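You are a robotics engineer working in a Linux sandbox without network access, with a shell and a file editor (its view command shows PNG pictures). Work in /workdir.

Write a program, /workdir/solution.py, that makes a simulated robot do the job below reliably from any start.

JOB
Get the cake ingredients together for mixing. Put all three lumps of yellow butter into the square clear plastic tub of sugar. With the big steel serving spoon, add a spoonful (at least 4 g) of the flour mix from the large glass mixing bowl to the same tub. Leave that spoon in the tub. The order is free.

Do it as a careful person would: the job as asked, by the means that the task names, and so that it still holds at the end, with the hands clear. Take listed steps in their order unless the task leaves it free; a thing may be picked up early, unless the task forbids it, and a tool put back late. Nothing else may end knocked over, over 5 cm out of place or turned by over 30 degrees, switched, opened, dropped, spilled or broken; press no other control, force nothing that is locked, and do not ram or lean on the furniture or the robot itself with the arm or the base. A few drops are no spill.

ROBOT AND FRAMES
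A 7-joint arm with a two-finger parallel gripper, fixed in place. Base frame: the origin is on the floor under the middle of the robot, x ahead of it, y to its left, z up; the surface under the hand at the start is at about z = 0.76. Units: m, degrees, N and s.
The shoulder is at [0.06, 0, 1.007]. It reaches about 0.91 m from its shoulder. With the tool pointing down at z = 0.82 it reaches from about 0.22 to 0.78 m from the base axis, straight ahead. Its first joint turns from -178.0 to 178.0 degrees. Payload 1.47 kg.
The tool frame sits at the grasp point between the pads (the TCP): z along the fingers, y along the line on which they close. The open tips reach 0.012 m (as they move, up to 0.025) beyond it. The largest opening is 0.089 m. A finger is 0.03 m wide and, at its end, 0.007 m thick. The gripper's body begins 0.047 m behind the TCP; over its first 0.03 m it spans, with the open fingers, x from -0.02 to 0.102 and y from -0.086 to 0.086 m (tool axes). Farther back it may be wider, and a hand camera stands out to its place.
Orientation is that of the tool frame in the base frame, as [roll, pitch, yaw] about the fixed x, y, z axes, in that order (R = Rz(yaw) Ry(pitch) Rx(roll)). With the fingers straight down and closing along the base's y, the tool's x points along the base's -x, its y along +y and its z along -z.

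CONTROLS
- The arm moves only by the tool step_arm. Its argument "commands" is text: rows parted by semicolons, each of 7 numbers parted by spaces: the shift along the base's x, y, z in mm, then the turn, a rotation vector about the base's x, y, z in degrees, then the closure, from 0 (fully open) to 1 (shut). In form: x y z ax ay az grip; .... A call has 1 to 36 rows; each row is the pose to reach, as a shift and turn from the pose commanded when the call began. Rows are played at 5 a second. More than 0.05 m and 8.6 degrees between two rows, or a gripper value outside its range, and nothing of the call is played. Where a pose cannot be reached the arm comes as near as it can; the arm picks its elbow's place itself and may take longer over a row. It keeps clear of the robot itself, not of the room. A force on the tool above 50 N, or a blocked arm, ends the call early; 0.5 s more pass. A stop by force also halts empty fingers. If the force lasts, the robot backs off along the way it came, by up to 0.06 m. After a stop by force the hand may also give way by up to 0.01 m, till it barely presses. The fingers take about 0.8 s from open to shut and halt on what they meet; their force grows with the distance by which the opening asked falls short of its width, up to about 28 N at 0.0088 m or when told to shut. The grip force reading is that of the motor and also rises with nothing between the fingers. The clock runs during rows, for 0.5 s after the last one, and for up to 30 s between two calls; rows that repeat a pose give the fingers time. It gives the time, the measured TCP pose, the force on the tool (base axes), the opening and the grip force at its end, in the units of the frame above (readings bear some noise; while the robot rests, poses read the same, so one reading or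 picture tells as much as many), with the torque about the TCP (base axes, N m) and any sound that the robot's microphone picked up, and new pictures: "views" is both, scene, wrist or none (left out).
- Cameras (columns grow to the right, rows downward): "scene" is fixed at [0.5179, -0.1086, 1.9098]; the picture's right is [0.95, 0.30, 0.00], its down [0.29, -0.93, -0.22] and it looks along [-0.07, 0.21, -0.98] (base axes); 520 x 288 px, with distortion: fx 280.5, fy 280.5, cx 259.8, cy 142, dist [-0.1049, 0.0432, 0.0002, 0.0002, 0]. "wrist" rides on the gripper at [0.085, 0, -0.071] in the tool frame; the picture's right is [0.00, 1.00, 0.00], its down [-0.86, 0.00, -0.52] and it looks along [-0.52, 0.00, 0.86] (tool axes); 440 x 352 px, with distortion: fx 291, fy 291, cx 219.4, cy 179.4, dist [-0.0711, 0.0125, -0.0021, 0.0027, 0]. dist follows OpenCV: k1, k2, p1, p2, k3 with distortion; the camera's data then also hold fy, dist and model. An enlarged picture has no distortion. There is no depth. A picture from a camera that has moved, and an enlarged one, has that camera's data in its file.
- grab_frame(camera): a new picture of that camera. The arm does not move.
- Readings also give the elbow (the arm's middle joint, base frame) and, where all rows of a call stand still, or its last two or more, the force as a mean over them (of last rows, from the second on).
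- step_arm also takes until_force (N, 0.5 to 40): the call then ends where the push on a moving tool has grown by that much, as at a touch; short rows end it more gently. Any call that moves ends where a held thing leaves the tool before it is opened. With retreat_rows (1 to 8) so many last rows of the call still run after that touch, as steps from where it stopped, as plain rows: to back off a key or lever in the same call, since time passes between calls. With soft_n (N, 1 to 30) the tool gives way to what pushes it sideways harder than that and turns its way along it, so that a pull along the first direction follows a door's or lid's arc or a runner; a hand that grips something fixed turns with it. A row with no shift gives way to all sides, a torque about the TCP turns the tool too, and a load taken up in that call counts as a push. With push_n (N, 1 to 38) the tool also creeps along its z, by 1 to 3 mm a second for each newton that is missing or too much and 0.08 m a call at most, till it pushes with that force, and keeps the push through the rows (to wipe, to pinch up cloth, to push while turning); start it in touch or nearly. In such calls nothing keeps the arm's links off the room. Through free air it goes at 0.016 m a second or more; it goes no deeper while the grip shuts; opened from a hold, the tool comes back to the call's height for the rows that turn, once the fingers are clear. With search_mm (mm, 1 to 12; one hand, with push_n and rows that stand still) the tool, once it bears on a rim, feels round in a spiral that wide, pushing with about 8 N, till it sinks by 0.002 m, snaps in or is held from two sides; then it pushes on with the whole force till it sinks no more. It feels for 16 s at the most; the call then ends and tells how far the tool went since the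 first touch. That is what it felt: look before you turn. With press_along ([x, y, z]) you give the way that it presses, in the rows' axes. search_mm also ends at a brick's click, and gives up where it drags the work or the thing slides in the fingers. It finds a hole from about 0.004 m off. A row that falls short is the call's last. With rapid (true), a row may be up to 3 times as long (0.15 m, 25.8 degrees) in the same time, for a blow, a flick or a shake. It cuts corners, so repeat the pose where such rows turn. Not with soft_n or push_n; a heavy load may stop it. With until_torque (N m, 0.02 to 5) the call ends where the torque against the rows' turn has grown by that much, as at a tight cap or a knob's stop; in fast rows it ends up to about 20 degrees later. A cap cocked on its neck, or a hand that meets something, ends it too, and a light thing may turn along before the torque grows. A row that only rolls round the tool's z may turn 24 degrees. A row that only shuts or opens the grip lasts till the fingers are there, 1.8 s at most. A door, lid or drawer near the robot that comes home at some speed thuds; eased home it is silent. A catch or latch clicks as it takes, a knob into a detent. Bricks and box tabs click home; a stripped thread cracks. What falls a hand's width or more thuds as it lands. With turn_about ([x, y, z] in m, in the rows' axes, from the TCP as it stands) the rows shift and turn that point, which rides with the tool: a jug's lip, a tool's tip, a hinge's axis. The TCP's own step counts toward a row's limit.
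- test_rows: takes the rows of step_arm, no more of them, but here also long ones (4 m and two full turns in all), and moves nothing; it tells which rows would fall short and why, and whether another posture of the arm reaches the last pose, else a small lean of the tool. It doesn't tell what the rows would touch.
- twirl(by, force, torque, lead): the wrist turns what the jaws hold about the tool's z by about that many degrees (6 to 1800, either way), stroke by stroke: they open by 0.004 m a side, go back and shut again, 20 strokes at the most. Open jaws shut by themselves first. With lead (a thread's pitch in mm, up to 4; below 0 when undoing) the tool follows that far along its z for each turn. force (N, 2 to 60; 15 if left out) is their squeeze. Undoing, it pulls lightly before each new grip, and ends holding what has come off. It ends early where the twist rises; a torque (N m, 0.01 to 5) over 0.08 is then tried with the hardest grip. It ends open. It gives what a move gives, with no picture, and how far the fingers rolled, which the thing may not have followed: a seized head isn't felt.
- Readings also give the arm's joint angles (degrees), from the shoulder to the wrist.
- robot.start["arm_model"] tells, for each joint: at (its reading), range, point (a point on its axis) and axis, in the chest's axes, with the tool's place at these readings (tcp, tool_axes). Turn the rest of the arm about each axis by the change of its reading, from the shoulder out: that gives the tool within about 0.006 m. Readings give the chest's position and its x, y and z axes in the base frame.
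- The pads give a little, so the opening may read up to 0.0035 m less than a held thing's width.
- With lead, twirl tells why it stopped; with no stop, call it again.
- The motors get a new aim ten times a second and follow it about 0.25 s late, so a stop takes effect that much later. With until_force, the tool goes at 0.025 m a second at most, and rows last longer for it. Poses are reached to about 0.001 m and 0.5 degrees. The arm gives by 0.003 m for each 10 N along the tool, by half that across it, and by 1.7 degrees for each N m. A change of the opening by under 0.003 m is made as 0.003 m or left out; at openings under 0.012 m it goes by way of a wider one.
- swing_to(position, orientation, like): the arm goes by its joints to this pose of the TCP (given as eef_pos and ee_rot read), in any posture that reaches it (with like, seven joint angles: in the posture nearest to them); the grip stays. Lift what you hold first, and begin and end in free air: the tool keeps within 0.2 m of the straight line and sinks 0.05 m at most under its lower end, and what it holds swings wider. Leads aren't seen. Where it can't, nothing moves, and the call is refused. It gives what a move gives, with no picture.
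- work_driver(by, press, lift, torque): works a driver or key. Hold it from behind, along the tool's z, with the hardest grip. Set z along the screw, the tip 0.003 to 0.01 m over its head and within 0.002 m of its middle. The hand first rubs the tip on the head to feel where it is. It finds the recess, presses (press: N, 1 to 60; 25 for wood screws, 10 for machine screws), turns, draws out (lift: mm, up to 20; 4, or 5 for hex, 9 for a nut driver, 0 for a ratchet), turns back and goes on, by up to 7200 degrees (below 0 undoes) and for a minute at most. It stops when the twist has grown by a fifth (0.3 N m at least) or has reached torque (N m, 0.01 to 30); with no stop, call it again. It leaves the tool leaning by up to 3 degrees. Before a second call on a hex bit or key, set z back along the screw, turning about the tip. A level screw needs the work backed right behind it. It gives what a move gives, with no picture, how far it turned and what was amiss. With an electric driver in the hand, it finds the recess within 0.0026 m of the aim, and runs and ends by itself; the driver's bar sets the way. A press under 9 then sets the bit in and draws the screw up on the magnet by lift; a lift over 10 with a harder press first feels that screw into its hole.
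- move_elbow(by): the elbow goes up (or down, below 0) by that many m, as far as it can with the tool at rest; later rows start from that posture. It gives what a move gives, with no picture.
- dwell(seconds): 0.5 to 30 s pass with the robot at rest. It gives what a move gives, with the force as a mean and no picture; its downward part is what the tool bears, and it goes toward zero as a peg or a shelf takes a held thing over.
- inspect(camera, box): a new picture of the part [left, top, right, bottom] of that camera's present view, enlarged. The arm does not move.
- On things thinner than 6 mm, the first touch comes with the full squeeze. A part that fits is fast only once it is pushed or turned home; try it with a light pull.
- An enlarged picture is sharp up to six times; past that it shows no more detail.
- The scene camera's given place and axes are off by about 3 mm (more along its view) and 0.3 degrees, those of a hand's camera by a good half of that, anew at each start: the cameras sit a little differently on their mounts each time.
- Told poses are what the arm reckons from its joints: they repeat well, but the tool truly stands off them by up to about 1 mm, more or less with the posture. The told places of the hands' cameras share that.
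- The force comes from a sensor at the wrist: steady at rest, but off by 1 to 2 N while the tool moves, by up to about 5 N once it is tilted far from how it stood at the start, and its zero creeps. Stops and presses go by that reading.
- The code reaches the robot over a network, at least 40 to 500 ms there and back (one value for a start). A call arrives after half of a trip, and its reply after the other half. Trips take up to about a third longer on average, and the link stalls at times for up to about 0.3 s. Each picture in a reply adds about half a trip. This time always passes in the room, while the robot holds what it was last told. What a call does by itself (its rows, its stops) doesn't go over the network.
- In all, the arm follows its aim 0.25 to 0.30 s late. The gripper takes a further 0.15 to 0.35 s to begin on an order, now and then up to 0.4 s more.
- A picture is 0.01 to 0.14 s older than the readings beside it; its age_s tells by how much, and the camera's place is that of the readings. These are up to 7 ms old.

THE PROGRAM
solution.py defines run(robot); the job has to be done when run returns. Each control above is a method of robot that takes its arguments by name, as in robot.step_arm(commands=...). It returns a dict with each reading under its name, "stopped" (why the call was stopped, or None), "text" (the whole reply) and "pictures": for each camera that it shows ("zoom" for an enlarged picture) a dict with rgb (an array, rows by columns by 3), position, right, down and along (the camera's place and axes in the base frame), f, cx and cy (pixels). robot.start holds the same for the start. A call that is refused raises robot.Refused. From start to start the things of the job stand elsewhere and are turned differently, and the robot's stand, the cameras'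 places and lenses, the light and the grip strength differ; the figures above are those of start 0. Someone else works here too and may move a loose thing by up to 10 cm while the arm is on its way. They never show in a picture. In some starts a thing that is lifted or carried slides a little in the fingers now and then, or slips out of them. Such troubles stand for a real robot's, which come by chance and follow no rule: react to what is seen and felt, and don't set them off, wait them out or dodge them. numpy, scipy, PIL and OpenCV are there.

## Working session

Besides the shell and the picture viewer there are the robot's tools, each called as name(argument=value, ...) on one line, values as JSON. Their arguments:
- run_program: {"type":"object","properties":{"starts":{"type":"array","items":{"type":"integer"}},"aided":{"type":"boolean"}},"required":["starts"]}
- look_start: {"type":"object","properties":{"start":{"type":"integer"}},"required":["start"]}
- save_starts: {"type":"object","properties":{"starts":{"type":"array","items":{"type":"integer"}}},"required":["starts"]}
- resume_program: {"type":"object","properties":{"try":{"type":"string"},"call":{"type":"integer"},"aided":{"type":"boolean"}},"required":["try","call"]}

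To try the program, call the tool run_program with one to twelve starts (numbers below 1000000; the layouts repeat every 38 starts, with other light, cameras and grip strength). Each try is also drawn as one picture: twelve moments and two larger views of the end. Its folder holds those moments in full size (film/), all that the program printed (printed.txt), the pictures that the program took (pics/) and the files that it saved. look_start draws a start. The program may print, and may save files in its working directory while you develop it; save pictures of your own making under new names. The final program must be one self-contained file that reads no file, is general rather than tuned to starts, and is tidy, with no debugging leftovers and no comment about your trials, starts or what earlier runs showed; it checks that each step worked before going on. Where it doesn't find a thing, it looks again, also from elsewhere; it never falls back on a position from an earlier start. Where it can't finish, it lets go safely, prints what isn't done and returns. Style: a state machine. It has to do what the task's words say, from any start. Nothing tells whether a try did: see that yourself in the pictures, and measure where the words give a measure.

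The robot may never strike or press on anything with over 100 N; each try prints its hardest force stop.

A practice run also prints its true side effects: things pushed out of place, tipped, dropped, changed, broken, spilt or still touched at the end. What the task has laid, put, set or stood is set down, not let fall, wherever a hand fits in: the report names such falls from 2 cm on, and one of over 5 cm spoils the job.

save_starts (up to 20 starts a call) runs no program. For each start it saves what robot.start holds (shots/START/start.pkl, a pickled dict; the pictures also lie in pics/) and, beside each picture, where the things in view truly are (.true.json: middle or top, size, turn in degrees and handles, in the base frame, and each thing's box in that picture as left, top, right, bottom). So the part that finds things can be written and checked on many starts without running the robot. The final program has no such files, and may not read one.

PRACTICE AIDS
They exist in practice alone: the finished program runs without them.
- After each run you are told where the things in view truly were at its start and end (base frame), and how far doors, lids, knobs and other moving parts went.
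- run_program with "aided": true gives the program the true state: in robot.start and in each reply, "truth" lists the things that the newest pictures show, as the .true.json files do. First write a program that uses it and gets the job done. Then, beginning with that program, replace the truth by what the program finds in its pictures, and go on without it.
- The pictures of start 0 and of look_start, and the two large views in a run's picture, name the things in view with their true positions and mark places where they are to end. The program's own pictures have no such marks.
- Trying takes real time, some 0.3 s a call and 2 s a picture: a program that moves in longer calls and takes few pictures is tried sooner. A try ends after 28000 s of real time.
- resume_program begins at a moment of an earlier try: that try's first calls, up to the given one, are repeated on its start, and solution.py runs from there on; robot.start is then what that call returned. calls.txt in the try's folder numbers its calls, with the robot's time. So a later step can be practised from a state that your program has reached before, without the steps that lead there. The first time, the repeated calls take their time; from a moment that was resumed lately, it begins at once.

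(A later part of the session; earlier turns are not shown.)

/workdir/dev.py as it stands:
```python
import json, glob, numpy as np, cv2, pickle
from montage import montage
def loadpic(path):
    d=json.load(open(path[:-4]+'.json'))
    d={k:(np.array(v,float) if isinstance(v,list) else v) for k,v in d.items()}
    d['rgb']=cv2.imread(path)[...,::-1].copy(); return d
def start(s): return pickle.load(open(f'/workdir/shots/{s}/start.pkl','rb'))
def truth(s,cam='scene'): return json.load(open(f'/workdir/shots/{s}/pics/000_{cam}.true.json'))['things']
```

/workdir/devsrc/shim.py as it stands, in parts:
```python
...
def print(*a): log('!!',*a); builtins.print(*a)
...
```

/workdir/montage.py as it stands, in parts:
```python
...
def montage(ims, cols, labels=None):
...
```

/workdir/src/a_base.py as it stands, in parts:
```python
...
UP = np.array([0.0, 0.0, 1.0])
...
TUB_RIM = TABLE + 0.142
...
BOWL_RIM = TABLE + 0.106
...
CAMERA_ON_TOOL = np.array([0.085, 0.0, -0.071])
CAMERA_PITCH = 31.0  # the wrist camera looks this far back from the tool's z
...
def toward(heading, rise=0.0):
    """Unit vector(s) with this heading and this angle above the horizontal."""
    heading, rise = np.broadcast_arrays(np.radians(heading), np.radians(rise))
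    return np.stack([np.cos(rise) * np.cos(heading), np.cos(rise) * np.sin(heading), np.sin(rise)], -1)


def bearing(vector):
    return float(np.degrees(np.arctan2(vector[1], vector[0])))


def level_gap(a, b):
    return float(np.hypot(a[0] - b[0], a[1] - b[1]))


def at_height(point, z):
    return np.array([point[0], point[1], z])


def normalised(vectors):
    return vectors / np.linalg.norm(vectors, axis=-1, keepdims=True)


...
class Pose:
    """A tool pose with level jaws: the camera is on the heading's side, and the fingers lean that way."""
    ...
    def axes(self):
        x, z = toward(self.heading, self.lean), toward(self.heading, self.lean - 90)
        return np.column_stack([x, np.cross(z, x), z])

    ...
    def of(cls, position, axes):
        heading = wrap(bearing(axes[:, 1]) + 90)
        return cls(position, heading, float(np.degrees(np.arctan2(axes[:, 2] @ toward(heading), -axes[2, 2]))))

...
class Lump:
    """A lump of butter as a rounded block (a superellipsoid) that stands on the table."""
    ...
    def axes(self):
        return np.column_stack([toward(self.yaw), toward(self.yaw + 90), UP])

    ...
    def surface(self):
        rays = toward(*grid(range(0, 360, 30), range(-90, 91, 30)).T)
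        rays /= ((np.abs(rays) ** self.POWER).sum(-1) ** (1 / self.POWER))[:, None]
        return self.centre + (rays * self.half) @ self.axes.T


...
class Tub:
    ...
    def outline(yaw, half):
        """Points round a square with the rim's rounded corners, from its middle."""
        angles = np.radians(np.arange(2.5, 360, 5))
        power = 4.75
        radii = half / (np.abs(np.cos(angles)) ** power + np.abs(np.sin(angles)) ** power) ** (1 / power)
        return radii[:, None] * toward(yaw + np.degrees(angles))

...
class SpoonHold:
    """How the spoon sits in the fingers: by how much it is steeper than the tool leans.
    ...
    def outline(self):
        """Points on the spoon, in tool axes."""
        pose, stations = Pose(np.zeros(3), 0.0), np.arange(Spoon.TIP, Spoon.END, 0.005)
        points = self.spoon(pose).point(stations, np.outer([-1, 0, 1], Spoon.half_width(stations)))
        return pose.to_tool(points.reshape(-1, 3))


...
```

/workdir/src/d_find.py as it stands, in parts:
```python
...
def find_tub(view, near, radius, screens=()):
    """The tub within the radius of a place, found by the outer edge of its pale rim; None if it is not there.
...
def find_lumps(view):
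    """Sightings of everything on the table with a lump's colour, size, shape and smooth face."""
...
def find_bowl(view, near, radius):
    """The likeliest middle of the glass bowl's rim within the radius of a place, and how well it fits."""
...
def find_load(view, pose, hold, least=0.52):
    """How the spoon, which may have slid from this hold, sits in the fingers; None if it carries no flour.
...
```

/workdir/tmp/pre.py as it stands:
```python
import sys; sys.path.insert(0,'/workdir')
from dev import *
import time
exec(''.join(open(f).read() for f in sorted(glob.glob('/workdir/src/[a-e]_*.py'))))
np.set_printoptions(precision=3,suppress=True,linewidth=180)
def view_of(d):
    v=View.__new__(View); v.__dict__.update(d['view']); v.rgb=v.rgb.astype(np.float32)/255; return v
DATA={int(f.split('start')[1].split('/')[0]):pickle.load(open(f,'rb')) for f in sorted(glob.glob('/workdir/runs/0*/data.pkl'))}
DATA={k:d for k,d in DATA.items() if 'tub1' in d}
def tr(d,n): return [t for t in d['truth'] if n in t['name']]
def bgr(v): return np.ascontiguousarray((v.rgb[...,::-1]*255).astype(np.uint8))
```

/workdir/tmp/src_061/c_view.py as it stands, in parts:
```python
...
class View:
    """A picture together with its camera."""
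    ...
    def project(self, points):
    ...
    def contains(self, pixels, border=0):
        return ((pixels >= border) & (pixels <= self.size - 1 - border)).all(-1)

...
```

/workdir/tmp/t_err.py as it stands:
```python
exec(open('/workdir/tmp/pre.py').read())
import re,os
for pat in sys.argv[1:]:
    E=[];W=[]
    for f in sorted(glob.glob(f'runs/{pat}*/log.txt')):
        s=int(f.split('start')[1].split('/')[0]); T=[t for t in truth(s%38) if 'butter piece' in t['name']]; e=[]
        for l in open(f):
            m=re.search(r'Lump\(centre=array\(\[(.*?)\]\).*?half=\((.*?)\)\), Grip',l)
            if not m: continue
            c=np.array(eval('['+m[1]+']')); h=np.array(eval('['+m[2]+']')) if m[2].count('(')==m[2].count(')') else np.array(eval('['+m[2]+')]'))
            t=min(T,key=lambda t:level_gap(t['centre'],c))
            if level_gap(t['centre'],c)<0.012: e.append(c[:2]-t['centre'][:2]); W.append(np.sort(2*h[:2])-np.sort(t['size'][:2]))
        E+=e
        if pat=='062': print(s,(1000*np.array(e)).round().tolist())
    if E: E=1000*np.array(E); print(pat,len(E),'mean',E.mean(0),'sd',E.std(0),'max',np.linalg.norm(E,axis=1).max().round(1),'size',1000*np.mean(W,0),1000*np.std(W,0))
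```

run_program(starts=[250,251,252,253,254,255,256,257,258,259,260,261])

```text
start 250: the program ran to its end; ended at 502 s after 230 calls; force stops 0; side effects: none; picture: runs/063_start250/film.png
truly, at the start (base frame, m): butter piece middle [0.673, 0.061, 0.784], turned 131.0 degrees; clear plastic tub middle [0.541, -0.009, 0.831], turned -7.0 degrees; butter piece middle [0.277, 0.234, 0.789], turned 139.0 degrees; butter piece middle [0.707, 0.34, 0.782], turned 120.0 degrees; steel serving spoon middle [0.702, -0.26, 0.833], turned -173.0 degrees; large glass mixing bowl middle [0.654, -0.267, 0.813], turned -90.0 degrees
truly, at the end (base frame, m): butter piece middle [0.558, -0.039, 0.79], turned 36.0 degrees; clear plastic tub middle [0.542, -0.009, 0.831], turned -6.0 degrees; butter piece middle [0.557, 0.003, 0.813], turned -149.0 degrees; butter piece middle [0.533, 0.003, 0.79], turned 38.0 degrees; steel serving spoon middle [0.569, 0.011, 0.869], turned -142.0 degrees; large glass mixing bowl middle [0.654, -0.267, 0.813], turned -90.0 degrees; salt mill plunger middle [0.718, 0.151, 0.878], slid to -0.0 (shut 0.0, open 0.016); steel salt mill middle [0.718, 0.151, 0.812], turned -90.0 degrees; baking powder lid middle [0.794, -0.198, 0.857], turned -105.0 degrees; strawberry middle [0.776, 0.06, 0.781], turned 8.0 degrees; strawberry middle [0.797, 0.028, 0.78], turned -134.0 degrees; strawberry middle [0.794, 0.078, 0.784], turned 71.0 degrees; strawberry middle [0.78, 0.104, 0.781], turned 33.0 degrees; strawberry middle [0.817, 0.014, 0.788], turned -168.0 degrees; strawberry middle [0.806, 0.101, 0.797], turned -40.0 degrees; strawberry middle [0.814, 0.049, 0.784], turned -62.0 degrees
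truly, parts that move: salt mill plunger slides from 0 (shut) to 16 (open) mm: -0 at the start, -0 to -0 on the way, -0 at the end
grip_lump: the lump is no longer where it was seen
Done: the butter, a spoonful of flour and the spoon are in the tub.

start 251: the program ran to its end; ended at 390 s after 184 calls; force stops 0; side effects: none; picture: runs/063_start251/film.png
truly, at the start (base frame, m): butter piece middle [0.543, 0.556, 0.784], turned -29.0 degrees; clear plastic tub middle [0.584, 0.232, 0.831], turned -60.0 degrees; butter piece middle [0.396, 0.499, 0.789], turned 174.0 degrees; butter piece middle [0.474, 0.513, 0.782], turned 125.0 degrees; steel serving spoon middle [0.702, -0.01, 0.833], turned -173.0 degrees; large glass mixing bowl middle [0.654, -0.017, 0.813], turned -90.0 degrees
truly, at the end (base frame, m): butter piece middle [0.593, 0.267, 0.803], turned -174.0 degrees; clear plastic tub middle [0.584, 0.232, 0.831], turned -60.0 degrees; butter piece middle [0.563, 0.236, 0.803], turned 77.0 degrees; butter piece middle [0.611, 0.225, 0.797], turned 57.0 degrees; steel serving spoon middle [0.595, 0.264, 0.871], turned -100.0 degrees; large glass mixing bowl middle [0.654, -0.017, 0.813], turned -90.0 degrees; salt mill plunger middle [0.718, 0.4, 0.878], slid to -0.0 (shut 0.0, open 0.016); steel salt mill middle [0.718, 0.4, 0.812], turned -90.0 degrees; baking powder lid middle [0.794, 0.052, 0.857], turned -105.0 degrees; strawberry middle [0.776, 0.31, 0.781], turned 8.0 degrees; strawberry middle [0.797, 0.278, 0.78], turned -134.0 degrees; strawberry middle [0.794, 0.328, 0.784], turned 71.0 degrees; strawberry middle [0.817, 0.264, 0.788], turned -168.0 degrees; strawberry middle [0.807, 0.351, 0.797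], turned -40.0 degrees; strawberry middle [0.78, 0.354, 0.781], turned 33.0 degrees; strawberry middle [0.827, 0.325, 0.804], turned 44.0 degrees
truly, parts that move: salt mill plunger slides from 0 (shut) to 16 (open) mm: -0 at the start, -0 to -0 on the way, -0 at the end; kitchen scale tare button slides from 0 (shut) to 2 (open) mm: -0 at the start, -0 to -0 on the way, -0 at the end
Done: the butter, a spoonful of flour and the spoon are in the tub.

start 252: the program ran to its end; ended at 379 s after 178 calls; force stops 0; side effects: none; picture: runs/063_start252/film.png
truly, at the start (base frame, m): butter piece middle [0.341, 0.056, 0.784], turned -122.0 degrees; clear plastic tub middle [0.595, 0.137, 0.831], turned 166.0 degrees; butter piece middle [0.467, 0.323, 0.789], turned 178.0 degrees; butter piece middle [0.448, 0.14, 0.782], turned 43.0 degrees; steel serving spoon middle [0.702, -0.11, 0.833], turned -173.0 degrees; large glass mixing bowl middle [0.654, -0.117, 0.813], turned -90.0 degrees
truly, at the end (base frame, m): butter piece middle [0.621, 0.145, 0.801], turned -63.0 degrees; clear plastic tub middle [0.595, 0.137, 0.831], turned 166.0 degrees; butter piece middle [0.577, 0.168, 0.799], turned 152.0 degrees; butter piece middle [0.579, 0.122, 0.793], turned 52.0 degrees; steel serving spoon middle [0.58, 0.167, 0.869], turned -61.0 degrees; large glass mixing bowl middle [0.654, -0.117, 0.813], turned -90.0 degrees; salt mill plunger middle [0.718, 0.3, 0.878], slid to -0.0 (shut 0.0, open 0.016); steel salt mill middle [0.718, 0.3, 0.812], turned -90.0 degrees; baking powder lid middle [0.794, -0.048, 0.857], turned -105.0 degrees; strawberry middle [0.776, 0.21, 0.781], turned 8.0 degrees; strawberry middle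 [0.797, 0.178, 0.78], turned -134.0 degrees; strawberry middle [0.794, 0.228, 0.784], turned 71.0 degrees; strawberry middle [0.817, 0.164, 0.788], turned -168.0 degrees; strawberry middle [0.807, 0.251, 0.797], turned -40.0 degrees; strawberry middle [0.827, 0.225, 0.804], turned 44.0 degrees; strawberry middle [0.78, 0.254, 0.781], turned 33.0 degrees
truly, parts that move: salt mill plunger slides from 0 (shut) to 16 (open) mm: -0 at the start, -0 to -0 on the way, -0 at the end
Done: the butter, a spoonful of flour and the spoon are in the tub.

start 253: the program ran to its end; ended at 451 s after 208 calls; force stops 0; side effects: none; picture: runs/063_start253/film.png
truly, at the start (base frame, m): butter piece middle [0.463, 0.477, 0.784], turned -105.0 degrees; clear plastic tub middle [0.496, 0.142, 0.831], turned 95.0 degrees; butter piece middle [0.354, 0.315, 0.789], turned 144.0 degrees; butter piece middle [0.632, 0.31, 0.782], turned 132.0 degrees; steel serving spoon middle [0.702, -0.06, 0.833], turned -173.0 degrees; large glass mixing bowl middle [0.654, -0.067, 0.813], turned -90.0 degrees
truly, at the end (base frame, m): butter piece middle [0.467, 0.159, 0.8], turned 152.0 degrees; clear plastic tub middle [0.496, 0.142, 0.831], turned 95.0 degrees; butter piece middle [0.52, 0.133, 0.796], turned 139.0 degrees; butter piece middle [0.499, 0.168, 0.809], turned 170.0 degrees; steel serving spoon middle [0.516, 0.166, 0.865], turned -129.0 degrees; large glass mixing bowl middle [0.654, -0.067, 0.813], turned -90.0 degrees; salt mill plunger middle [0.718, 0.35, 0.878], slid to -0.0 (shut 0.0, open 0.016); baking powder lid middle [0.794, 0.002, 0.857], turned -105.0 degrees; steel salt mill middle [0.718, 0.35, 0.812], turned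 -90.0 degrees; strawberry middle [0.776, 0.26, 0.781], turned 8.0 degrees
truly, parts that move: salt mill plunger slides from 0 (shut) to 16 (open) mm: -0 at the start, -0 to -0 on the way, -0 at the end
grip_lump: the lump is no longer where it was seen
Done: the butter, a spoonful of flour and the spoon are in the tub.

start 254: the program ran to its end; ended at 404 s after 190 calls; force stops 0; side effects: none; picture: runs/063_start254/film.png
truly, at the start (base frame, m): butter piece middle [0.393, 0.075, 0.784], turned -79.0 degrees; clear plastic tub middle [0.597, 0.206, 0.831], turned -175.0 degrees; butter piece middle [0.499, 0.364, 0.789], turned 76.0 degrees; butter piece middle [0.588, 0.524, 0.782], turned 70.0 degrees; steel serving spoon middle [0.702, -0.06, 0.833], turned -173.0 degrees; large glass mixing bowl middle [0.654, -0.067, 0.813], turned -90.0 degrees
truly, at the end (base frame, m): butter piece middle [0.595, 0.235, 0.801], turned -106.0 degrees; clear plastic tub middle [0.597, 0.206, 0.831], turned -176.0 degrees; butter piece middle [0.574, 0.196, 0.794], turned 49.0 degrees; butter piece middle [0.627, 0.2, 0.795], turned 149.0 degrees; steel serving spoon middle [0.624, 0.235, 0.879], turned -130.0 degrees; large glass mixing bowl middle [0.654, -0.067, 0.813], turned -90.0 degrees; salt mill plunger middle [0.718, 0.35, 0.878], slid to -0.0 (shut 0.0, open 0.016); steel salt mill middle [0.718, 0.35, 0.812], turned -90.0 degrees; strawberry middle [0.776, 0.26, 0.781], turned 8.0 degrees; baking powder lid middle [0.794, 0.002, 0.857], turned -105.0 degrees; strawberry middle [0.797, 0.228, 0.78], turned -134.0 degrees; strawberry middle [0.794, 0.278, 0.784], turned 71.0 degrees; strawberry middle [0.807,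 0.301, 0.797], turned -40.0 degrees; strawberry middle [0.78, 0.304, 0.781], turned 33.0 degrees; strawberry middle [0.827, 0.275, 0.804], turned 44.0 degrees; strawberry middle [0.817, 0.214, 0.788], turned -168.0 degrees
truly, parts that move: salt mill plunger slides from 0 (shut) to 16 (open) mm: -0 at the start, -0 to -0 on the way, -0 at the end; kitchen scale tare button slides from 0 (shut) to 2 (open) mm: -0 at the start, -0 to -0 on the way, -0 at the end
Done: the butter, a spoonful of flour and the spoon are in the tub.

start 255: the program ran to its end; ended at 525 s after 226 calls; force stops 0; side effects: none; picture: runs/063_start255/film.png
truly, at the start (base frame, m): butter piece middle [0.552, 0.388, 0.784], turned 87.0 degrees; clear plastic tub middle [0.427, 0.113, 0.831], turned 1.0 degrees; butter piece middle [0.515, 0.445, 0.789], turned 100.0 degrees; butter piece middle [0.429, 0.486, 0.782], turned -180.0 degrees; steel serving spoon middle [0.702, -0.06, 0.833], turned -173.0 degrees; large glass mixing bowl middle [0.654, -0.067, 0.813], turned -90.0 degrees
truly, at the end (base frame, m): butter piece middle [0.403, 0.107, 0.79], turned 15.0 degrees; clear plastic tub middle [0.427, 0.112, 0.831], turned 1.0 degrees; butter piece middle [0.45, 0.102, 0.798], turned 156.0 degrees; butter piece middle [0.439, 0.135, 0.795], turned 132.0 degrees; steel serving spoon middle [0.451, 0.138, 0.872], turned -134.0 degrees; large glass mixing bowl middle [0.654, -0.067, 0.813], turned -90.0 degrees; salt mill plunger middle [0.718, 0.35, 0.878], slid to -0.0 (shut 0.0, open 0.016)
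truly, parts that move: salt mill plunger slides from 0 (shut) to 16 (open) mm: -0 at the start, -0 to -0 on the way, -0 at the end
grip_lump: the lump is no longer where it was seen
Done: the butter, a spoonful of flour and the spoon are in the tub.

start 256: the program ran to its end; ended at 505 s after 200 calls; force stops 0; side effects: none; picture: runs/063_start256/film.png
truly, at the start (base frame, m): butter piece middle [0.45, 0.432, 0.784], turned -29.0 degrees; clear plastic tub middle [0.603, 0.242, 0.831], turned -165.0 degrees; butter piece middle [0.545, 0.559, 0.789], turned 76.0 degrees; butter piece middle [0.628, 0.484, 0.782], turned -174.0 degrees; steel serving spoon middle [0.702, -0.01, 0.833], turned -173.0 degrees; large glass mixing bowl middle [0.654, -0.017, 0.813], turned -90.0 degrees
truly, at the end (base frame, m): butter piece middle [0.576, 0.264, 0.813], turned -143.0 degrees; clear plastic tub middle [0.603, 0.242, 0.831], turned -165.0 degrees; butter piece middle [0.598, 0.25, 0.785], turned -174.0 degrees; butter piece middle [0.633, 0.225, 0.808], turned -51.0 degrees; steel serving spoon middle [0.618, 0.272, 0.868], turned -117.0 degrees; large glass mixing bowl middle [0.654, -0.017, 0.813], turned -90.0 degrees; salt mill plunger middle [0.718, 0.4, 0.878], slid to -0.0 (shut 0.0, open 0.016); steel salt mill middle [0.718, 0.4, 0.812], turned -90.0 degrees; baking powder lid middle [0.794, 0.052, 0.857], turned -105.0 degrees; strawberry middle [0.776, 0.31, 0.781], turned 8.0 degrees; strawberry middle [0.797, 0.278, 0.78], turned -134.0 degrees; strawberry middle [0.794, 0.328, 0.784], turned 71.0 degrees; strawberry middle [0.817, 0.264, 0.788], turned -168.0 degrees; strawberry middle [0.807, 0.351, 0.797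], turned -40.0 degrees; strawberry middle [0.827, 0.325, 0.804], turned 44.0 degrees; strawberry middle [0.78, 0.354, 0.781], turned 33.0 degrees
truly, parts that move: salt mill plunger slides from 0 (shut) to 16 (open) mm: -0 at the start, -0 to -0 on the way, -0 at the end; kitchen scale tare button slides from 0 (shut) to 2 (open) mm: -0 at the start, -0 to -0 on the way, -0 at the end
Done: the butter, a spoonful of flour and the spoon are in the tub.

start 257: the program ran to its end; ended at 419 s after 183 calls; force stops 0; side effects: none; picture: runs/063_start257/film.png
truly, at the start (base frame, m): butter piece middle [0.268, 0.248, 0.784], turned 29.0 degrees; clear plastic tub middle [0.553, 0.233, 0.831], turned 63.0 degrees; butter piece middle [0.509, 0.6, 0.789], turned 172.0 degrees; butter piece middle [0.557, 0.476, 0.782], turned 151.0 degrees; steel serving spoon middle [0.702, -0.01, 0.833], turned -173.0 degrees; large glass mixing bowl middle [0.654, -0.017, 0.813], turned -90.0 degrees
truly, at the end (base frame, m): butter piece middle [0.576, 0.238, 0.797], turned -31.0 degrees; clear plastic tub middle [0.553, 0.233, 0.831], turned 62.0 degrees; butter piece middle [0.54, 0.266, 0.799], turned 107.0 degrees; butter piece middle [0.539, 0.229, 0.792], turned 105.0 degrees; steel serving spoon middle [0.544, 0.264, 0.866], turned -73.0 degrees; large glass mixing bowl middle [0.654, -0.017, 0.813], turned -90.0 degrees; steel salt mill middle [0.718, 0.401, 0.812], turned -90.0 degrees; baking powder lid middle [0.794, 0.052, 0.857], turned -105.0 degrees; strawberry middle [0.776, 0.31, 0.781], turned 8.0 degrees; strawberry middle [0.797, 0.278, 0.78], turned -134.0 degrees; strawberry middle [0.794, 0.328, 0.784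], turned 71.0 degrees; strawberry middle [0.78, 0.354, 0.781], turned 33.0 degrees; strawberry middle [0.817, 0.264, 0.788], turned -168.0 degrees; strawberry middle [0.806, 0.351, 0.797], turned -40.0 degrees; strawberry middle [0.814, 0.299, 0.784], turned -62.0 degrees; strawberry middle [0.827, 0.325, 0.804], turned 44.0 degrees
truly, parts that move: salt mill plunger slides from 0 (shut) to 16 (open) mm: -0 at the start, -0 to -0 on the way, -0 at the end
Done: the butter, a spoonful of flour and the spoon are in the tub.

start 258: the program ran to its end; ended at 425 s after 199 calls; force stops 0; side effects: none; picture: runs/063_start258/film.png
truly, at the start (base frame, m): butter piece middle [0.541, 0.214, 0.784], turned 78.0 degrees; clear plastic tub middle [0.49, 0.051, 0.831], turned 60.0 degrees; butter piece middle [0.656, 0.136, 0.789], turned 166.0 degrees; butter piece middle [0.57, 0.456, 0.782], turned 162.0 degrees; steel serving spoon middle [0.752, -0.11, 0.833], turned -173.0 degrees; large glass mixing bowl middle [0.704, -0.117, 0.813], turned -90.0 degrees
truly, at the end (base frame, m): butter piece middle [0.526, 0.057, 0.794], turned 103.0 degrees; clear plastic tub middle [0.49, 0.051, 0.831], turned 61.0 degrees; butter piece middle [0.489, 0.019, 0.817], turned 80.0 degrees; butter piece middle [0.48, 0.058, 0.789], turned 113.0 degrees; steel serving spoon middle [0.499, 0.019, 0.869], turned 105.0 degrees; large glass mixing bowl middle [0.704, -0.117, 0.813], turned -90.0 degrees; baking powder lid middle [0.844, -0.048, 0.857], turned -105.0 degrees
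truly, parts that move: salt mill plunger slides from 0 (shut) to 16 (open) mm: -0 at the start, -0 to -0 on the way, -0 at the end
Done: the butter, a spoonful of flour and the spoon are in the tub.

start 259: the program ran to its end; ended at 479 s after 219 calls; force stops 0; side effects: none; picture: runs/063_start259/film.png
truly, at the start (base frame, m): butter piece middle [0.123, 0.603, 0.784], turned 51.0 degrees; clear plastic tub middle [0.345, 0.61, 0.831], turned -29.0 degrees; butter piece middle [0.016, 0.876, 0.789], turned -89.0 degrees; butter piece middle [0.076, 0.556, 0.782], turned -152.0 degrees; steel serving spoon middle [0.539, 0.525, 0.833], turned -128.0 degrees; large glass mixing bowl middle [0.51, 0.486, 0.813], turned -45.0 degrees
truly, at the end (base frame, m): butter piece middle [0.375, 0.617, 0.818], turned 176.0 degrees; clear plastic tub middle [0.345, 0.61, 0.831], turned -29.0 degrees; butter piece middle [0.345, 0.614, 0.789], turned -56.0 degrees; butter piece middle [0.311, 0.598, 0.813], turned -145.0 degrees; steel serving spoon middle [0.336, 0.641, 0.869], turned -74.0 degrees; large glass mixing bowl middle [0.51, 0.486, 0.813], turned -45.0 degrees; salt mill plunger middle [0.259, 0.826, 0.878], slid to -0.0 (shut 0.0, open 0.016); baking powder lid middle [0.56, 0.634, 0.857], turned -60.0 degrees; white baking powder tub middle [0.56, 0.634, 0.81], turned -60.0 degrees; steel salt mill middle [0.259, 0.826, 0.812], turned -45.0 degrees; strawberry middle [0.426, 0.8, 0.788], turned -123.0 degrees; strawberry middle [0.364, 0.803, 0.781], turned 53.0 degrees; strawberry middle [0.402, 0.795, 0.78], turned -89.0 degrees; gold butter wrapper middle [0.493, 0.707, 0.788], turned -67.0 degrees; strawberry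 middle [0.43, 0.84, 0.804], turned -63.0 degrees; strawberry middle [0.399, 0.823, 0.784], turned -17.0 degrees
truly, parts that move: salt mill plunger slides from 0 (shut) to 16 (open) mm: -0 at the start, -0 to -0 on the way, -0 at the end; kitchen scale tare button slides from 0 (shut) to 2 (open) mm: -0 at the start, -0 to -0 on the way, -0 at the end
grip_lump: the lump is no longer where it was seen
Done: the butter, a spoonful of flour and the spoon are in the tub.

start 260: the program ran to its end; ended at 597 s after 277 calls; force stops 0; side effects: none; picture: runs/063_start260/film.png
truly, at the start (base frame, m): butter piece middle [0.453, 0.318, 0.784], turned -23.0 degrees; clear plastic tub middle [0.576, 0.174, 0.831], turned -163.0 degrees; butter piece middle [0.586, 0.577, 0.789], turned 117.0 degrees; butter piece middle [0.614, 0.29, 0.782], turned -132.0 degrees; steel serving spoon middle [0.752, -0.06, 0.833], turned -173.0 degrees; large glass mixing bowl middle [0.704, -0.067, 0.813], turned -90.0 degrees
truly, at the end (base frame, m): butter piece middle [0.558, 0.184, 0.791], turned -87.0 degrees; clear plastic tub middle [0.577, 0.174, 0.831], turned -163.0 degrees; butter piece middle [0.592, 0.203, 0.817], turned 130.0 degrees; butter piece middle [0.602, 0.161, 0.799], turned 98.0 degrees; steel serving spoon middle [0.59, 0.2, 0.862], turned -118.0 degrees; large glass mixing bowl middle [0.704, -0.067, 0.813], turned -90.0 degrees; salt mill plunger middle [0.768, 0.35, 0.878], slid to -0.0 (shut 0.0, open 0.016); steel salt mill middle [0.768, 0.35, 0.812], turned -90.0 degrees; baking powder lid middle [0.844, 0.002, 0.857], turned -105.0 degrees; strawberry middle [0.826, 0.26, 0.781], turned 8.0 degrees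; strawberry middle [0.847, 0.228, 0.78], turned -134.0 degrees; strawberry middle [0.844, 0.278, 0.784], turned 71.0 degrees; strawberry middle [0.83, 0.304, 0.781], turned 33.0 degrees; strawberry middle [0.867, 0.214, 0.788], turned -168.0 degrees; strawberry middle [0.857, 0.301, 0.797], turned -40.0 degrees; strawberry middle [0.864, 0.249, 0.784], turned -62.0 degrees
truly, parts that move: salt mill plunger slides from 0 (shut) to 16 (open) mm: -0 at the start, -0 to -0 on the way, -0 at the end; kitchen scale tare button slides from 0 (shut) to 2 (open) mm: -0 at the start, -0 to -0 on the way, -0 at the end
grip_lump: the lump is no longer where it was seen
grip_lump: the held thing slipped
Done: the butter, a spoonful of flour and the spoon are in the tub.

start 261: the program ran to its end; ended at 463 s after 219 calls; force stops 0; side effects: none; picture: runs/063_start261/film.png
truly, at the start (base frame, m): butter piece middle [0.623, 0.392, 0.784], turned 17.0 degrees; clear plastic tub middle [0.517, 0.232, 0.831], turned 96.0 degrees; butter piece middle [0.504, 0.35, 0.789], turned -37.0 degrees; butter piece middle [0.655, 0.15, 0.782], turned -136.0 degrees; steel serving spoon middle [0.702, -0.06, 0.833], turned -173.0 degrees; large glass mixing bowl middle [0.654, -0.067, 0.813], turned -90.0 degrees
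truly, at the end (base frame, m): butter piece middle [0.495, 0.217, 0.796], turned -97.0 degrees; clear plastic tub middle [0.516, 0.231, 0.831], turned 95.0 degrees; butter piece middle [0.504, 0.252, 0.792], turned -30.0 degrees; butter piece middle [0.549, 0.211, 0.799], turned -143.0 degrees; steel serving spoon middle [0.542, 0.262, 0.878], turned -130.0 degrees; large glass mixing bowl middle [0.654, -0.067, 0.813], turned -90.0 degrees; salt mill plunger middle [0.718, 0.35, 0.878], slid to -0.0 (shut 0.0, open 0.016); steel salt mill middle [0.718, 0.35, 0.812], turned -90.0 degrees; strawberry middle [0.776, 0.26, 0.781], turned 8.0 degrees; strawberry middle [0.78, 0.304, 0.781], turned 33.0 degrees; strawberry middle [0.794, 0.278, 0.784], turned 71.0 degrees; strawberry middle [0.807, 0.301, 0.797], turned -40.0 degrees; strawberry middle [0.797, 0.228, 0.78], turned -134.0 degrees; strawberry middle [0.827, 0.275, 0.804], turned 44.0 degrees; strawberry middle [0.814, 0.249, 0.784], turned -62.0 degrees; baking powder lid middle [0.794, 0.002, 0.857], turned -105.0 degrees
truly, parts that move: salt mill plunger slides from 0 (shut) to 16 (open) mm: -0 at the start, -0 to -0 on the way, -0 at the end
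grip_lump: the lump is no longer where it was seen
Done: the butter, a spoonful of flour and the spoon are in the tub.
```

```bash
cd /workdir; cat tmp/endpics.py; python tmp/endpics.py '063*'; grep -l LEANT runs/06[23]*/printed.txt; grep -h ">>" runs/06[23]*/log.txt | sed 's/[0-9.]\+/N/g' | sort | uniq -c | sort -rn | head; python tmp/t_err.py 063
```

```text
exec(open('/workdir/tmp/pre.py').read())
import os,re
ims=[];lab=[]
for pat in sys.argv[1:]:
  for d in sorted(glob.glob('/workdir/runs/'+pat)):
    s=int(d.split('start')[1]); t=[x for x in truth(s%38) if 'plastic tub' in x['name']][0]
    v=View(loadpic(sorted(glob.glob(d+'/pics/*_wrist.png'))[-1]))
    q=v.project(at_height(t['centre'],SUGAR+0.04)); h=62
    im=cv2.getRectSubPix(bgr(v),(2*h,2*h),tuple(q.tolist())); ims.append(cv2.resize(im,None,fx=2.5,fy=2.5,interpolation=cv2.INTER_CUBIC)); lab.append(d.split('/')[-1])
cv2.imwrite('tmp/m.png',montage(ims,6,lab))
063 37 mean [2.459 1.757] sd [2.767 1.807] max 9.1 size [ 0.693 -0.329] [2.154 1.254]
```

View /workdir/tmp/m.png

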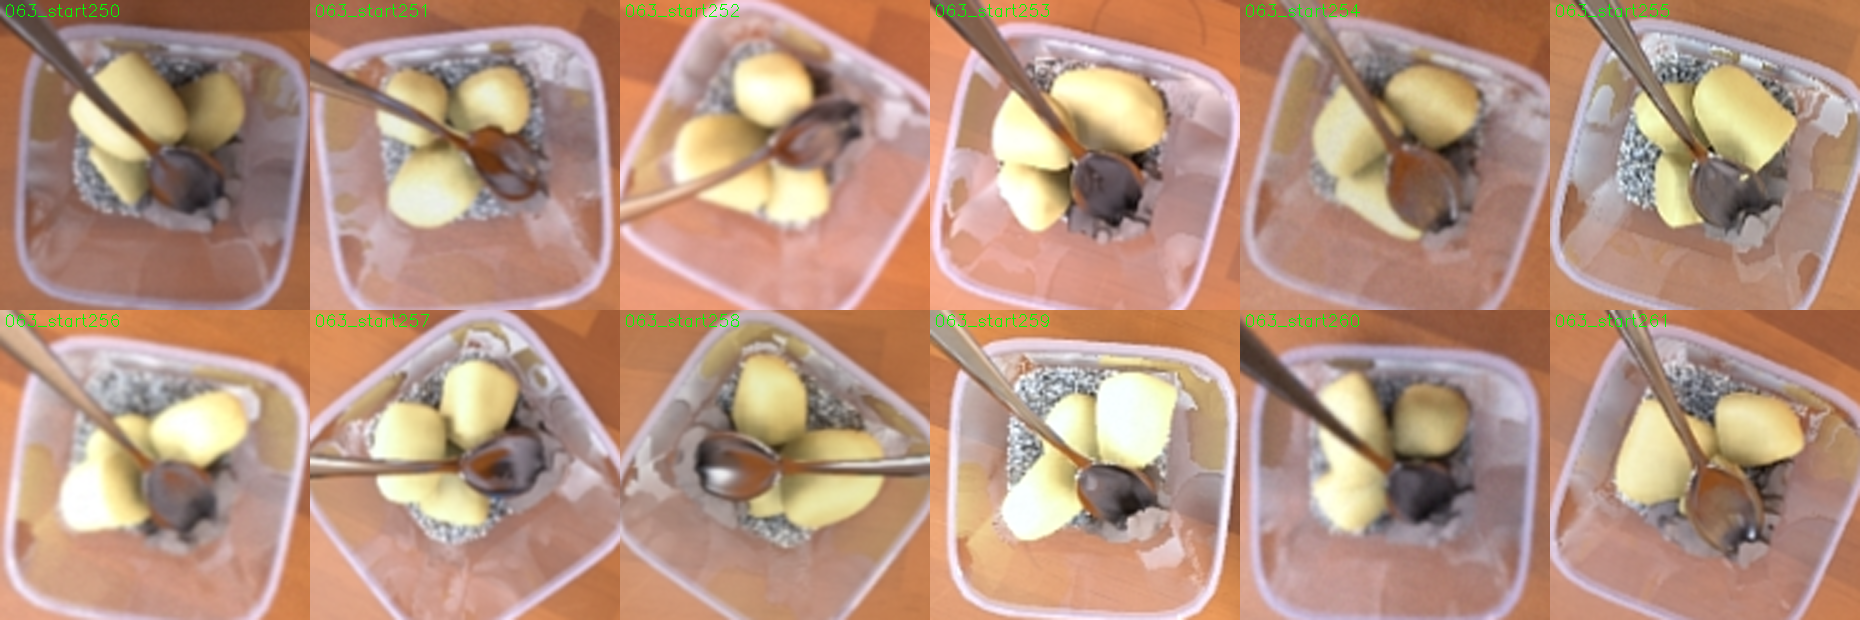

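```bash
cd /workdir; cat > tmp/t_bias.py <<'E'
exec(open('/workdir/tmp/pre.py').read())
ims=[];lab=[];R=[]
for f in sorted(glob.glob('runs/06[23]*/views.pkl')):
    s=int(f.split('start')[1].split('/')[0]); TT=truth(s%38); T=[t for t in TT if 'butter piece' in t['name']]
    tt=[t for t in TT if 'plastic tub' in t['name']][0]; out=[]
    for it in pickle.load(open(f,'rb')):
        v=view_of({'view':it['views'][-1]}); c=it['lump']['centre']
        t=min(T,key=lambda t:level_gap(t['centre'],c))
        if level_gap(t['centre'],c)>0.012: continue
        az=bearing(c-[0.06,0,0]); X,Y=toward(az),toward(az+90); e=c-t['centre']
        tub=find_tub(v,at_height(tt['centre'],TUB_RIM),0.02) if v.contains(v.project(at_height(tt['centre'],TUB_RIM)),20) else None
        te='' if tub is None else ' tub(%.0f,%.0f)'%(1000*(tub.centre-tt['centre'])@X,1000*(tub.centre-tt['centre'])@Y)
        out.append('(%.0f,%.0f)r%.2f%s'%(1000*e@X,1000*e@Y,level_gap(c,[0.06,0]),te)); R.append((e@X,e@Y,level_gap(c,[0.06,0])))
        if np.hypot(*e[:2])>0.0055:
            q=v.project(c); im=cv2.resize(cv2.getRectSubPix(bgr(v),(64,64),tuple(q.tolist())),None,fx=4,fy=4,interpolation=cv2.INTER_CUBIC)
            for L,col in ((Lump(**it['lump']),(255,0,0)),(Lump(np.array(t['centre']),t['yaw'],tuple(np.array(t['size'])/2)),(0,255,0))):
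                cv2.polylines(im,[cv2.convexHull(((v.project(L.surface())-q)*4+127.5).astype(np.int32))],True,col,1)
            ims.append(im); lab.append(f'{s} {out[-1][:7]}')
    print(s,' '.join(out))
R=np.array(R); print(R.mean(0),R.std(0),np.polyfit(R[:,2],R[:,0],1))
cv2.imwrite('tmp/m.png',montage(ims,5,lab))
E
python tmp/t_bias.py
```

```text
234 (0,-0)r0.58 tub(3,-0) (0,2)r0.27 (1,-0)r0.76
246 (3,-2)r0.30 (4,-1)r0.53 (4,-1)r0.71
247 (1,-1)r0.55 (-0,-4)r0.48 tub(2,-1) (-0,-4)r0.44
248 (2,2)r0.57 (2,1)r0.35 (2,2)r0.73 (0,1)r0.35
249 (4,0)r0.40 (5,0)r0.65 (3,2)r0.58 tub(5,2)
272 (4,5)r0.28 (3,4)r0.58 tub(4,2) (3,4)r0.76 (2,5)r0.58 tub(5,3)
250 (3,-0)r0.62 (5,-1)r0.74 (4,-1)r0.32
251 (5,0)r0.66 (4,-1)r0.61 (5,-0)r0.74
252 (6,-1)r0.42 tub(3,-0) (6,-2)r0.29 (8,-1)r0.53
253 (2,1)r0.65 (2,0)r0.43 (1,1)r0.63
254 (4,-3)r0.57 tub(2,1) (4,-4)r0.75 (4,-2)r0.35
255 (3,-1)r0.61 (2,-0)r0.63 (1,-1)r0.64
256 (2,1)r0.74 (3,0)r0.75 (2,0)r0.58
257 (5,1)r0.69 (6,1)r0.33 (6,-1)r0.75
258 (4,-1)r0.69 (3,-1)r0.53 tub(6,1) (5,-3)r0.62
259 (-1,-3)r0.88 (5,-3)r0.56 (5,-3)r0.61
260 (1,2)r0.51 (-1,2)r0.78 (-0,3)r0.63 tub(2,3) (-7,6)r0.77
261 (3,1)r0.57 tub(2,1) (3,-1)r0.69 (2,0)r0.62 tub(4,-2)
[0.003 0.    0.578] [0.002 0.002 0.149] [-0.003  0.004]
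```

View /workdir/tmp/m.png

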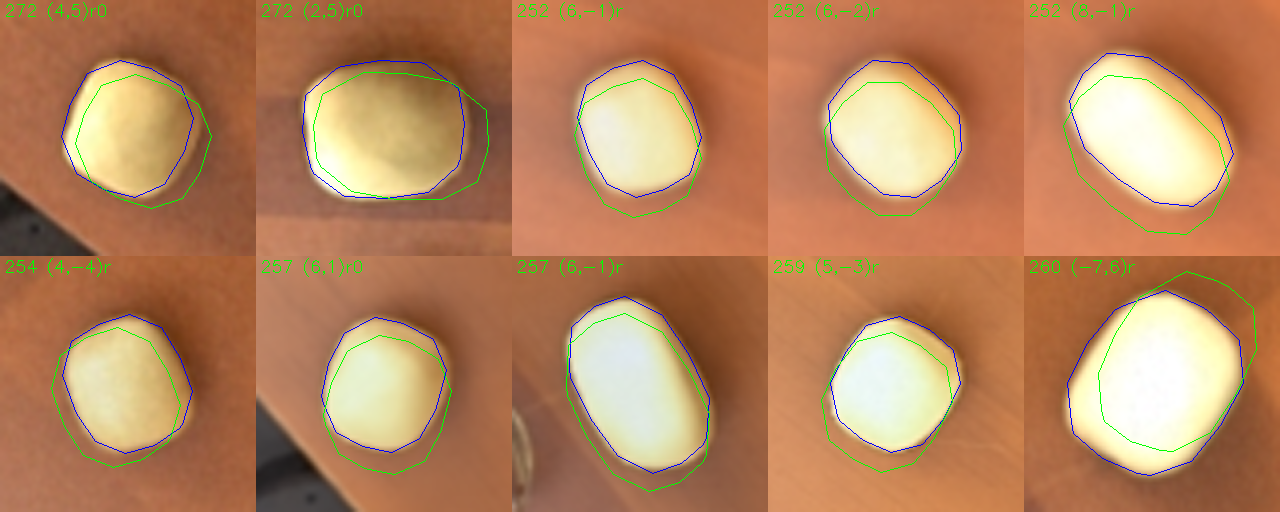

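```bash
cd /workdir; cat > tmp/t_bias2.py <<'E'
exec(open('/workdir/tmp/pre.py').read())
R=[]
def add(v,T,tag):
    lean=np.degrees(np.arctan2(-v.axes[:,2]@normalised(np.cross(v.axes[:,0],UP)),-v.axes[2,2]))+CAMERA_PITCH
    for s in find_lumps(v):
        t=min(T,key=lambda t:level_gap(t['centre'],s.centre))
        if level_gap(t['centre'],s.centre)>0.015 or not v.contains(s.outline,3).all(): continue
        L=Lump(np.array(t['centre']),t['yaw'],tuple(np.array(t['size'])/2))
        px=v.project(L.surface()); mid=(px.min(0)+px.max(0))/2; seen=(s.outline.min(0)+s.outline.max(0))/2
        R.append((tag,lean,np.linalg.norm(L.centre-v.eye),*mid,*(seen-mid)))
for s in range(38):
    add(View(start(s)['pictures']['wrist']),[t for t in truth(s) if 'butter piece' in t['name']],0)
for r in sorted(glob.glob('runs/05[479]_start*')+glob.glob('runs/061_start*')):
    if 'no longer' in open(r+'/printed.txt').read() or 'slipped' in open(r+'/printed.txt').read(): continue
    s=int(r.split('start')[1]); T=[t for t in truth(s%38) if 'butter piece' in t['name']]
    for f in sorted(glob.glob(r+'/pics/*wrist.png'))[:-6]: add(View(loadpic(f)),T,1)
R=np.array(R); np.save('tmp/bias.npy',R)
def show(name,m):
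    if m.sum(): print(name,m.sum(),'lean',R[m,1].mean().round(),'dist',R[m,2].mean().round(2),'px',R[m,3:5].mean(0).round(),'res px',R[m,5:].mean(0).round(2),'sd',R[m,5:].std(0).round(2),'mm',(1000*R[m,5:]*R[m,2:3]/291).mean(0).round(1))
show('start',R[:,0]==0)
for lo,hi in ((0.05,0.14),(0.14,0.22),(0.22,0.3),(0.3,0.4),(0.4,0.9)):
    for a,b in ((-60,-10),(-10,10),(10,30),(30,70)): show('  ',(R[:,0]==1)&(R[:,2]>lo)&(R[:,2]<=hi)&(R[:,1]>a)&(R[:,1]<=b))
E
python tmp/t_bias2.py
```

```text
start 57 lean -0.0 dist 0.6 px [275. 167.] res px [-0.88 -1.76] sd [2.06 1.4 ] mm [-1.9 -3.6]
   14 lean -20.0 dist 0.12 px [220. 250.] res px [-0.73 -9.13] sd [3.7  6.63] mm [-0.3 -3.7]
   14 lean -0.0 dist 0.12 px [219. 274.] res px [  0.57 -12.37] sd [4.6  3.24] mm [ 0.2 -4.9]
   37 lean 17.0 dist 0.12 px [215. 264.] res px [ 0.81 -8.15] sd [5.63 5.3 ] mm [ 0.3 -3.3]
   4 lean 42.0 dist 0.12 px [220. 275.] res px [ 2.78 -3.97] sd [1.72 2.5 ] mm [ 1.1 -1.7]
   9 lean -17.0 dist 0.15 px [221. 159.] res px [-0.93 -6.94] sd [2.59 3.98] mm [-0.5 -3.5]
   16 lean -0.0 dist 0.16 px [220. 191.] res px [ 0.28 -5.3 ] sd [1.93 3.3 ] mm [ 0.1 -2.9]
   41 lean 18.0 dist 0.17 px [213. 212.] res px [ 0.86 -4.47] sd [3.93 3.26] mm [ 0.5 -2.6]
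   4 lean 42.0 dist 0.17 px [217. 265.] res px [ 2.68 -1.62] sd [2.84 1.41] mm [ 1.6 -1. ]
   1 lean -30.0 dist 0.23 px [219.  95.] res px [-0.61 -7.35] sd [0. 0.] mm [-0.5 -5.7]
   9 lean -10.0 dist 0.34 px [ 78. 121.] res px [ 3.55 -0.86] sd [2.95 2.66] mm [ 4.1 -1.1]
   12 lean 2.0 dist 0.35 px [102. 149.] res px [ 1.65 -2.57] sd [3.82 2.23] mm [ 1.7 -3.2]
   349 lean 20.0 dist 0.34 px [240. 162.] res px [-0.63 -1.36] sd [2.26 2.3 ] mm [-0.8 -1.6]
   9 lean -10.0 dist 0.44 px [ 78. 215.] res px [ 2.55 -2.7 ] sd [1.29 1.05] mm [ 3.8 -4.1]
   71 lean 0.0 dist 0.57 px [267. 186.] res px [-0.8  -1.97] sd [1.78 1.4 ] mm [-1.8 -3.7]
   8 lean 18.0 dist 0.41 px [268. 270.] res px [-1.11 -2.88] sd [3.66 1.2 ] mm [-1.4 -4.1]
```

```bash
cd /workdir; cat > tmp/t_bias3.py <<'E'
exec(open('/workdir/tmp/pre.py').read())
R=[];Q=[];S=[]
for f in sorted(glob.glob('runs/06[23]*/views.pkl')):
    s=int(f.split('start')[1].split('/')[0]); TT=truth(s%38); T=[t for t in TT if 'butter piece' in t['name']]
    for it in pickle.load(open(f,'rb')):
        v=view_of({'view':it['views'][-1]})
        for o in find_lumps(v):
            t=min(T,key=lambda t:level_gap(t['centre'],o.centre))
            if level_gap(t['centre'],o.centre)>0.009 or not v.contains(o.outline,3).all(): continue
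            px=v.project(Lump(np.array(t['centre']),t['yaw'],tuple(np.array(t['size'])/2)).surface())
            R.append((*px.mean(0),*(o.outline.min(0)-px.min(0)),*(o.outline.max(0)-px.max(0))))
    # tub and bowl from straight above
    fs=sorted(glob.glob(f.replace('views.pkl','pics/*wrist.png')))
    v=View(loadpic(fs[-1])); tt=[t for t in TT if 'plastic tub' in t['name']][0]; c=at_height(tt['centre'],TUB_RIM)
    t=find_tub(v,c,0.02)
    if t: Q.append(v.project(t.centre)-v.project(c))
    b=at_height([t for t in TT if 'glass mixing' in t['name']][0]['centre'],BOWL_RIM)
    v=min((View(loadpic(x)) for x in fs[-8:]),key=lambda v:np.linalg.norm(v.project(b)-[220,190])+1000*abs(v.eye[2]-1.16))
    S.append(v.project(find_bowl(v,b,0.02)[0])-v.project(b))
R=np.array(R); m=np.linalg.norm(R[:,:2]-[220,179],axis=1)<25
print('left top right bottom',m.sum(),R[m,2:].mean(0),R[m,2:].std(0)); m=R[:,1]<140; print('upper',m.sum(),R[m,2:].mean(0)); m=R[:,1]>220; print('lower',m.sum(),R[m,2:].mean(0))
print('tub',np.mean(Q,0),np.std(Q,0),'bowl',np.mean(S,0),np.std(S,0))
E
python tmp/t_bias3.py
```

```text
left top right bottom 53 [ 0.853 -2.728 -0.788 -2.488] [1.465 1.258 2.091 2.153]
upper 14 [-0.709 -0.984 -0.174  0.166]
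lower 12 [ 1.    -3.383 -0.34  -1.687]
tub [ 0.482 -1.172] [1.218 1.416] bowl [ 0.178 -1.835] [1.461 1.258]
```

```bash
cd /workdir; cat > tmp/t_load.py <<'E'
exec(open('/workdir/tmp/pre.py').read())
import re
# wrist pictures with the spoon held: the tool pose follows from the camera's
def pose_of(v):
    right,down,along=v.axes.T; c,s=np.cos(np.radians(CAMERA_PITCH)),np.sin(np.radians(CAMERA_PITCH))
    x=-c*down-s*along; z=-s*down+c*along; A=np.column_stack([x,right,z])
    return Pose.of(v.eye-A@CAMERA_ON_TOOL,A)
for r in sorted(glob.glob('runs/06[23]_start*')):
    fs=sorted(glob.glob(r+'/pics/*wrist.png'))[-5:-1]; out=[]
    for f in fs:
        p=loadpic(f); o=[]
        for d in (0,1.8):
            v=View({**p,'cy':p['cy']-d}); h=find_load(v,pose_of(v),SpoonHold(6.0)); o.append('-' if h is None else '%.1f'%h.pitch)
        out.append('/'.join(o))
    print(r[5:],out)
E
python tmp/t_load.py; grep -h " H " runs/03[0-9]*/log.txt | awk 'NR%40==0' | head -20 | cut -c1-170
```

```text
062_start234 ['9.0/8.5', '9.0/8.5', '9.0/8.5', '-/-']
062_start246 ['25.5/24.5', '27.0/26.0', '26.5/26.0', '-/-']
062_start247 ['10.0/9.5', '10.0/9.0', '10.0/9.0', '-/-']
062_start248 ['2.0/1.0', '1.0/0.5', '1.0/0.5', '-/-']
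062_start249 ['9.0/8.5', '9.0/8.0', '9.5/8.5', '-/-']
062_start272 ['8.5/8.0', '8.0/7.0', '8.0/7.0', '-/-']
063_start250 ['10.0/9.5', '10.0/9.5', '10.0/9.0', '-/-']
063_start251 ['8.0/7.0', '11.5/10.5', '11.5/11.0', '-/-']
063_start252 ['8.0/7.5', '8.0/7.5', '8.5/7.5', '-/-']
063_start253 ['11.0/10.5', '11.0/10.0', '11.0/10.0', '-/-']
063_start254 ['11.5/11.0', '11.5/10.5', '11.5/10.5', '-/-']
063_start255 ['6.0/5.5', '6.0/5.5', '6.5/5.5', '-/-']
063_start256 ['11.0/10.0', '10.5/-', '11.0/10.0', '-/-']
063_start257 ['2.5/1.5', '3.0/2.0', '3.0/2.0', '-/-']
063_start258 ['11.0/10.0', '11.0/10.0', '11.0/10.0', '-/-']
063_start259 ['3.5/3.0', '2.5/1.5', '3.0/2.0', '-/-']
063_start260 ['16.0/15.0', '17.0/16.5', '17.0/16.5', '-/-']
063_start261 ['7.5/6.5', '7.0/6.5', '7.0/6.5', '-/-']
     H [-0.4  0.1 12.6] pitch 9 yaw -1 tilt 6 | believed [ 2.6 -0.  13.4] SpoonHold(pitch=np.float64(5.0))
     H [ 0.6 -0.1 13.6] pitch 6 yaw -1 tilt 3 | believed [ 2.6 -0.  13.4] SpoonHold(pitch=np.float64(5.0))
     H [ 2.  -0.  12.4] pitch 10 yaw 0 tilt 4 | believed [ 3.  -0.  14.2] SpoonHold(pitch=np.float64(8.0))
```

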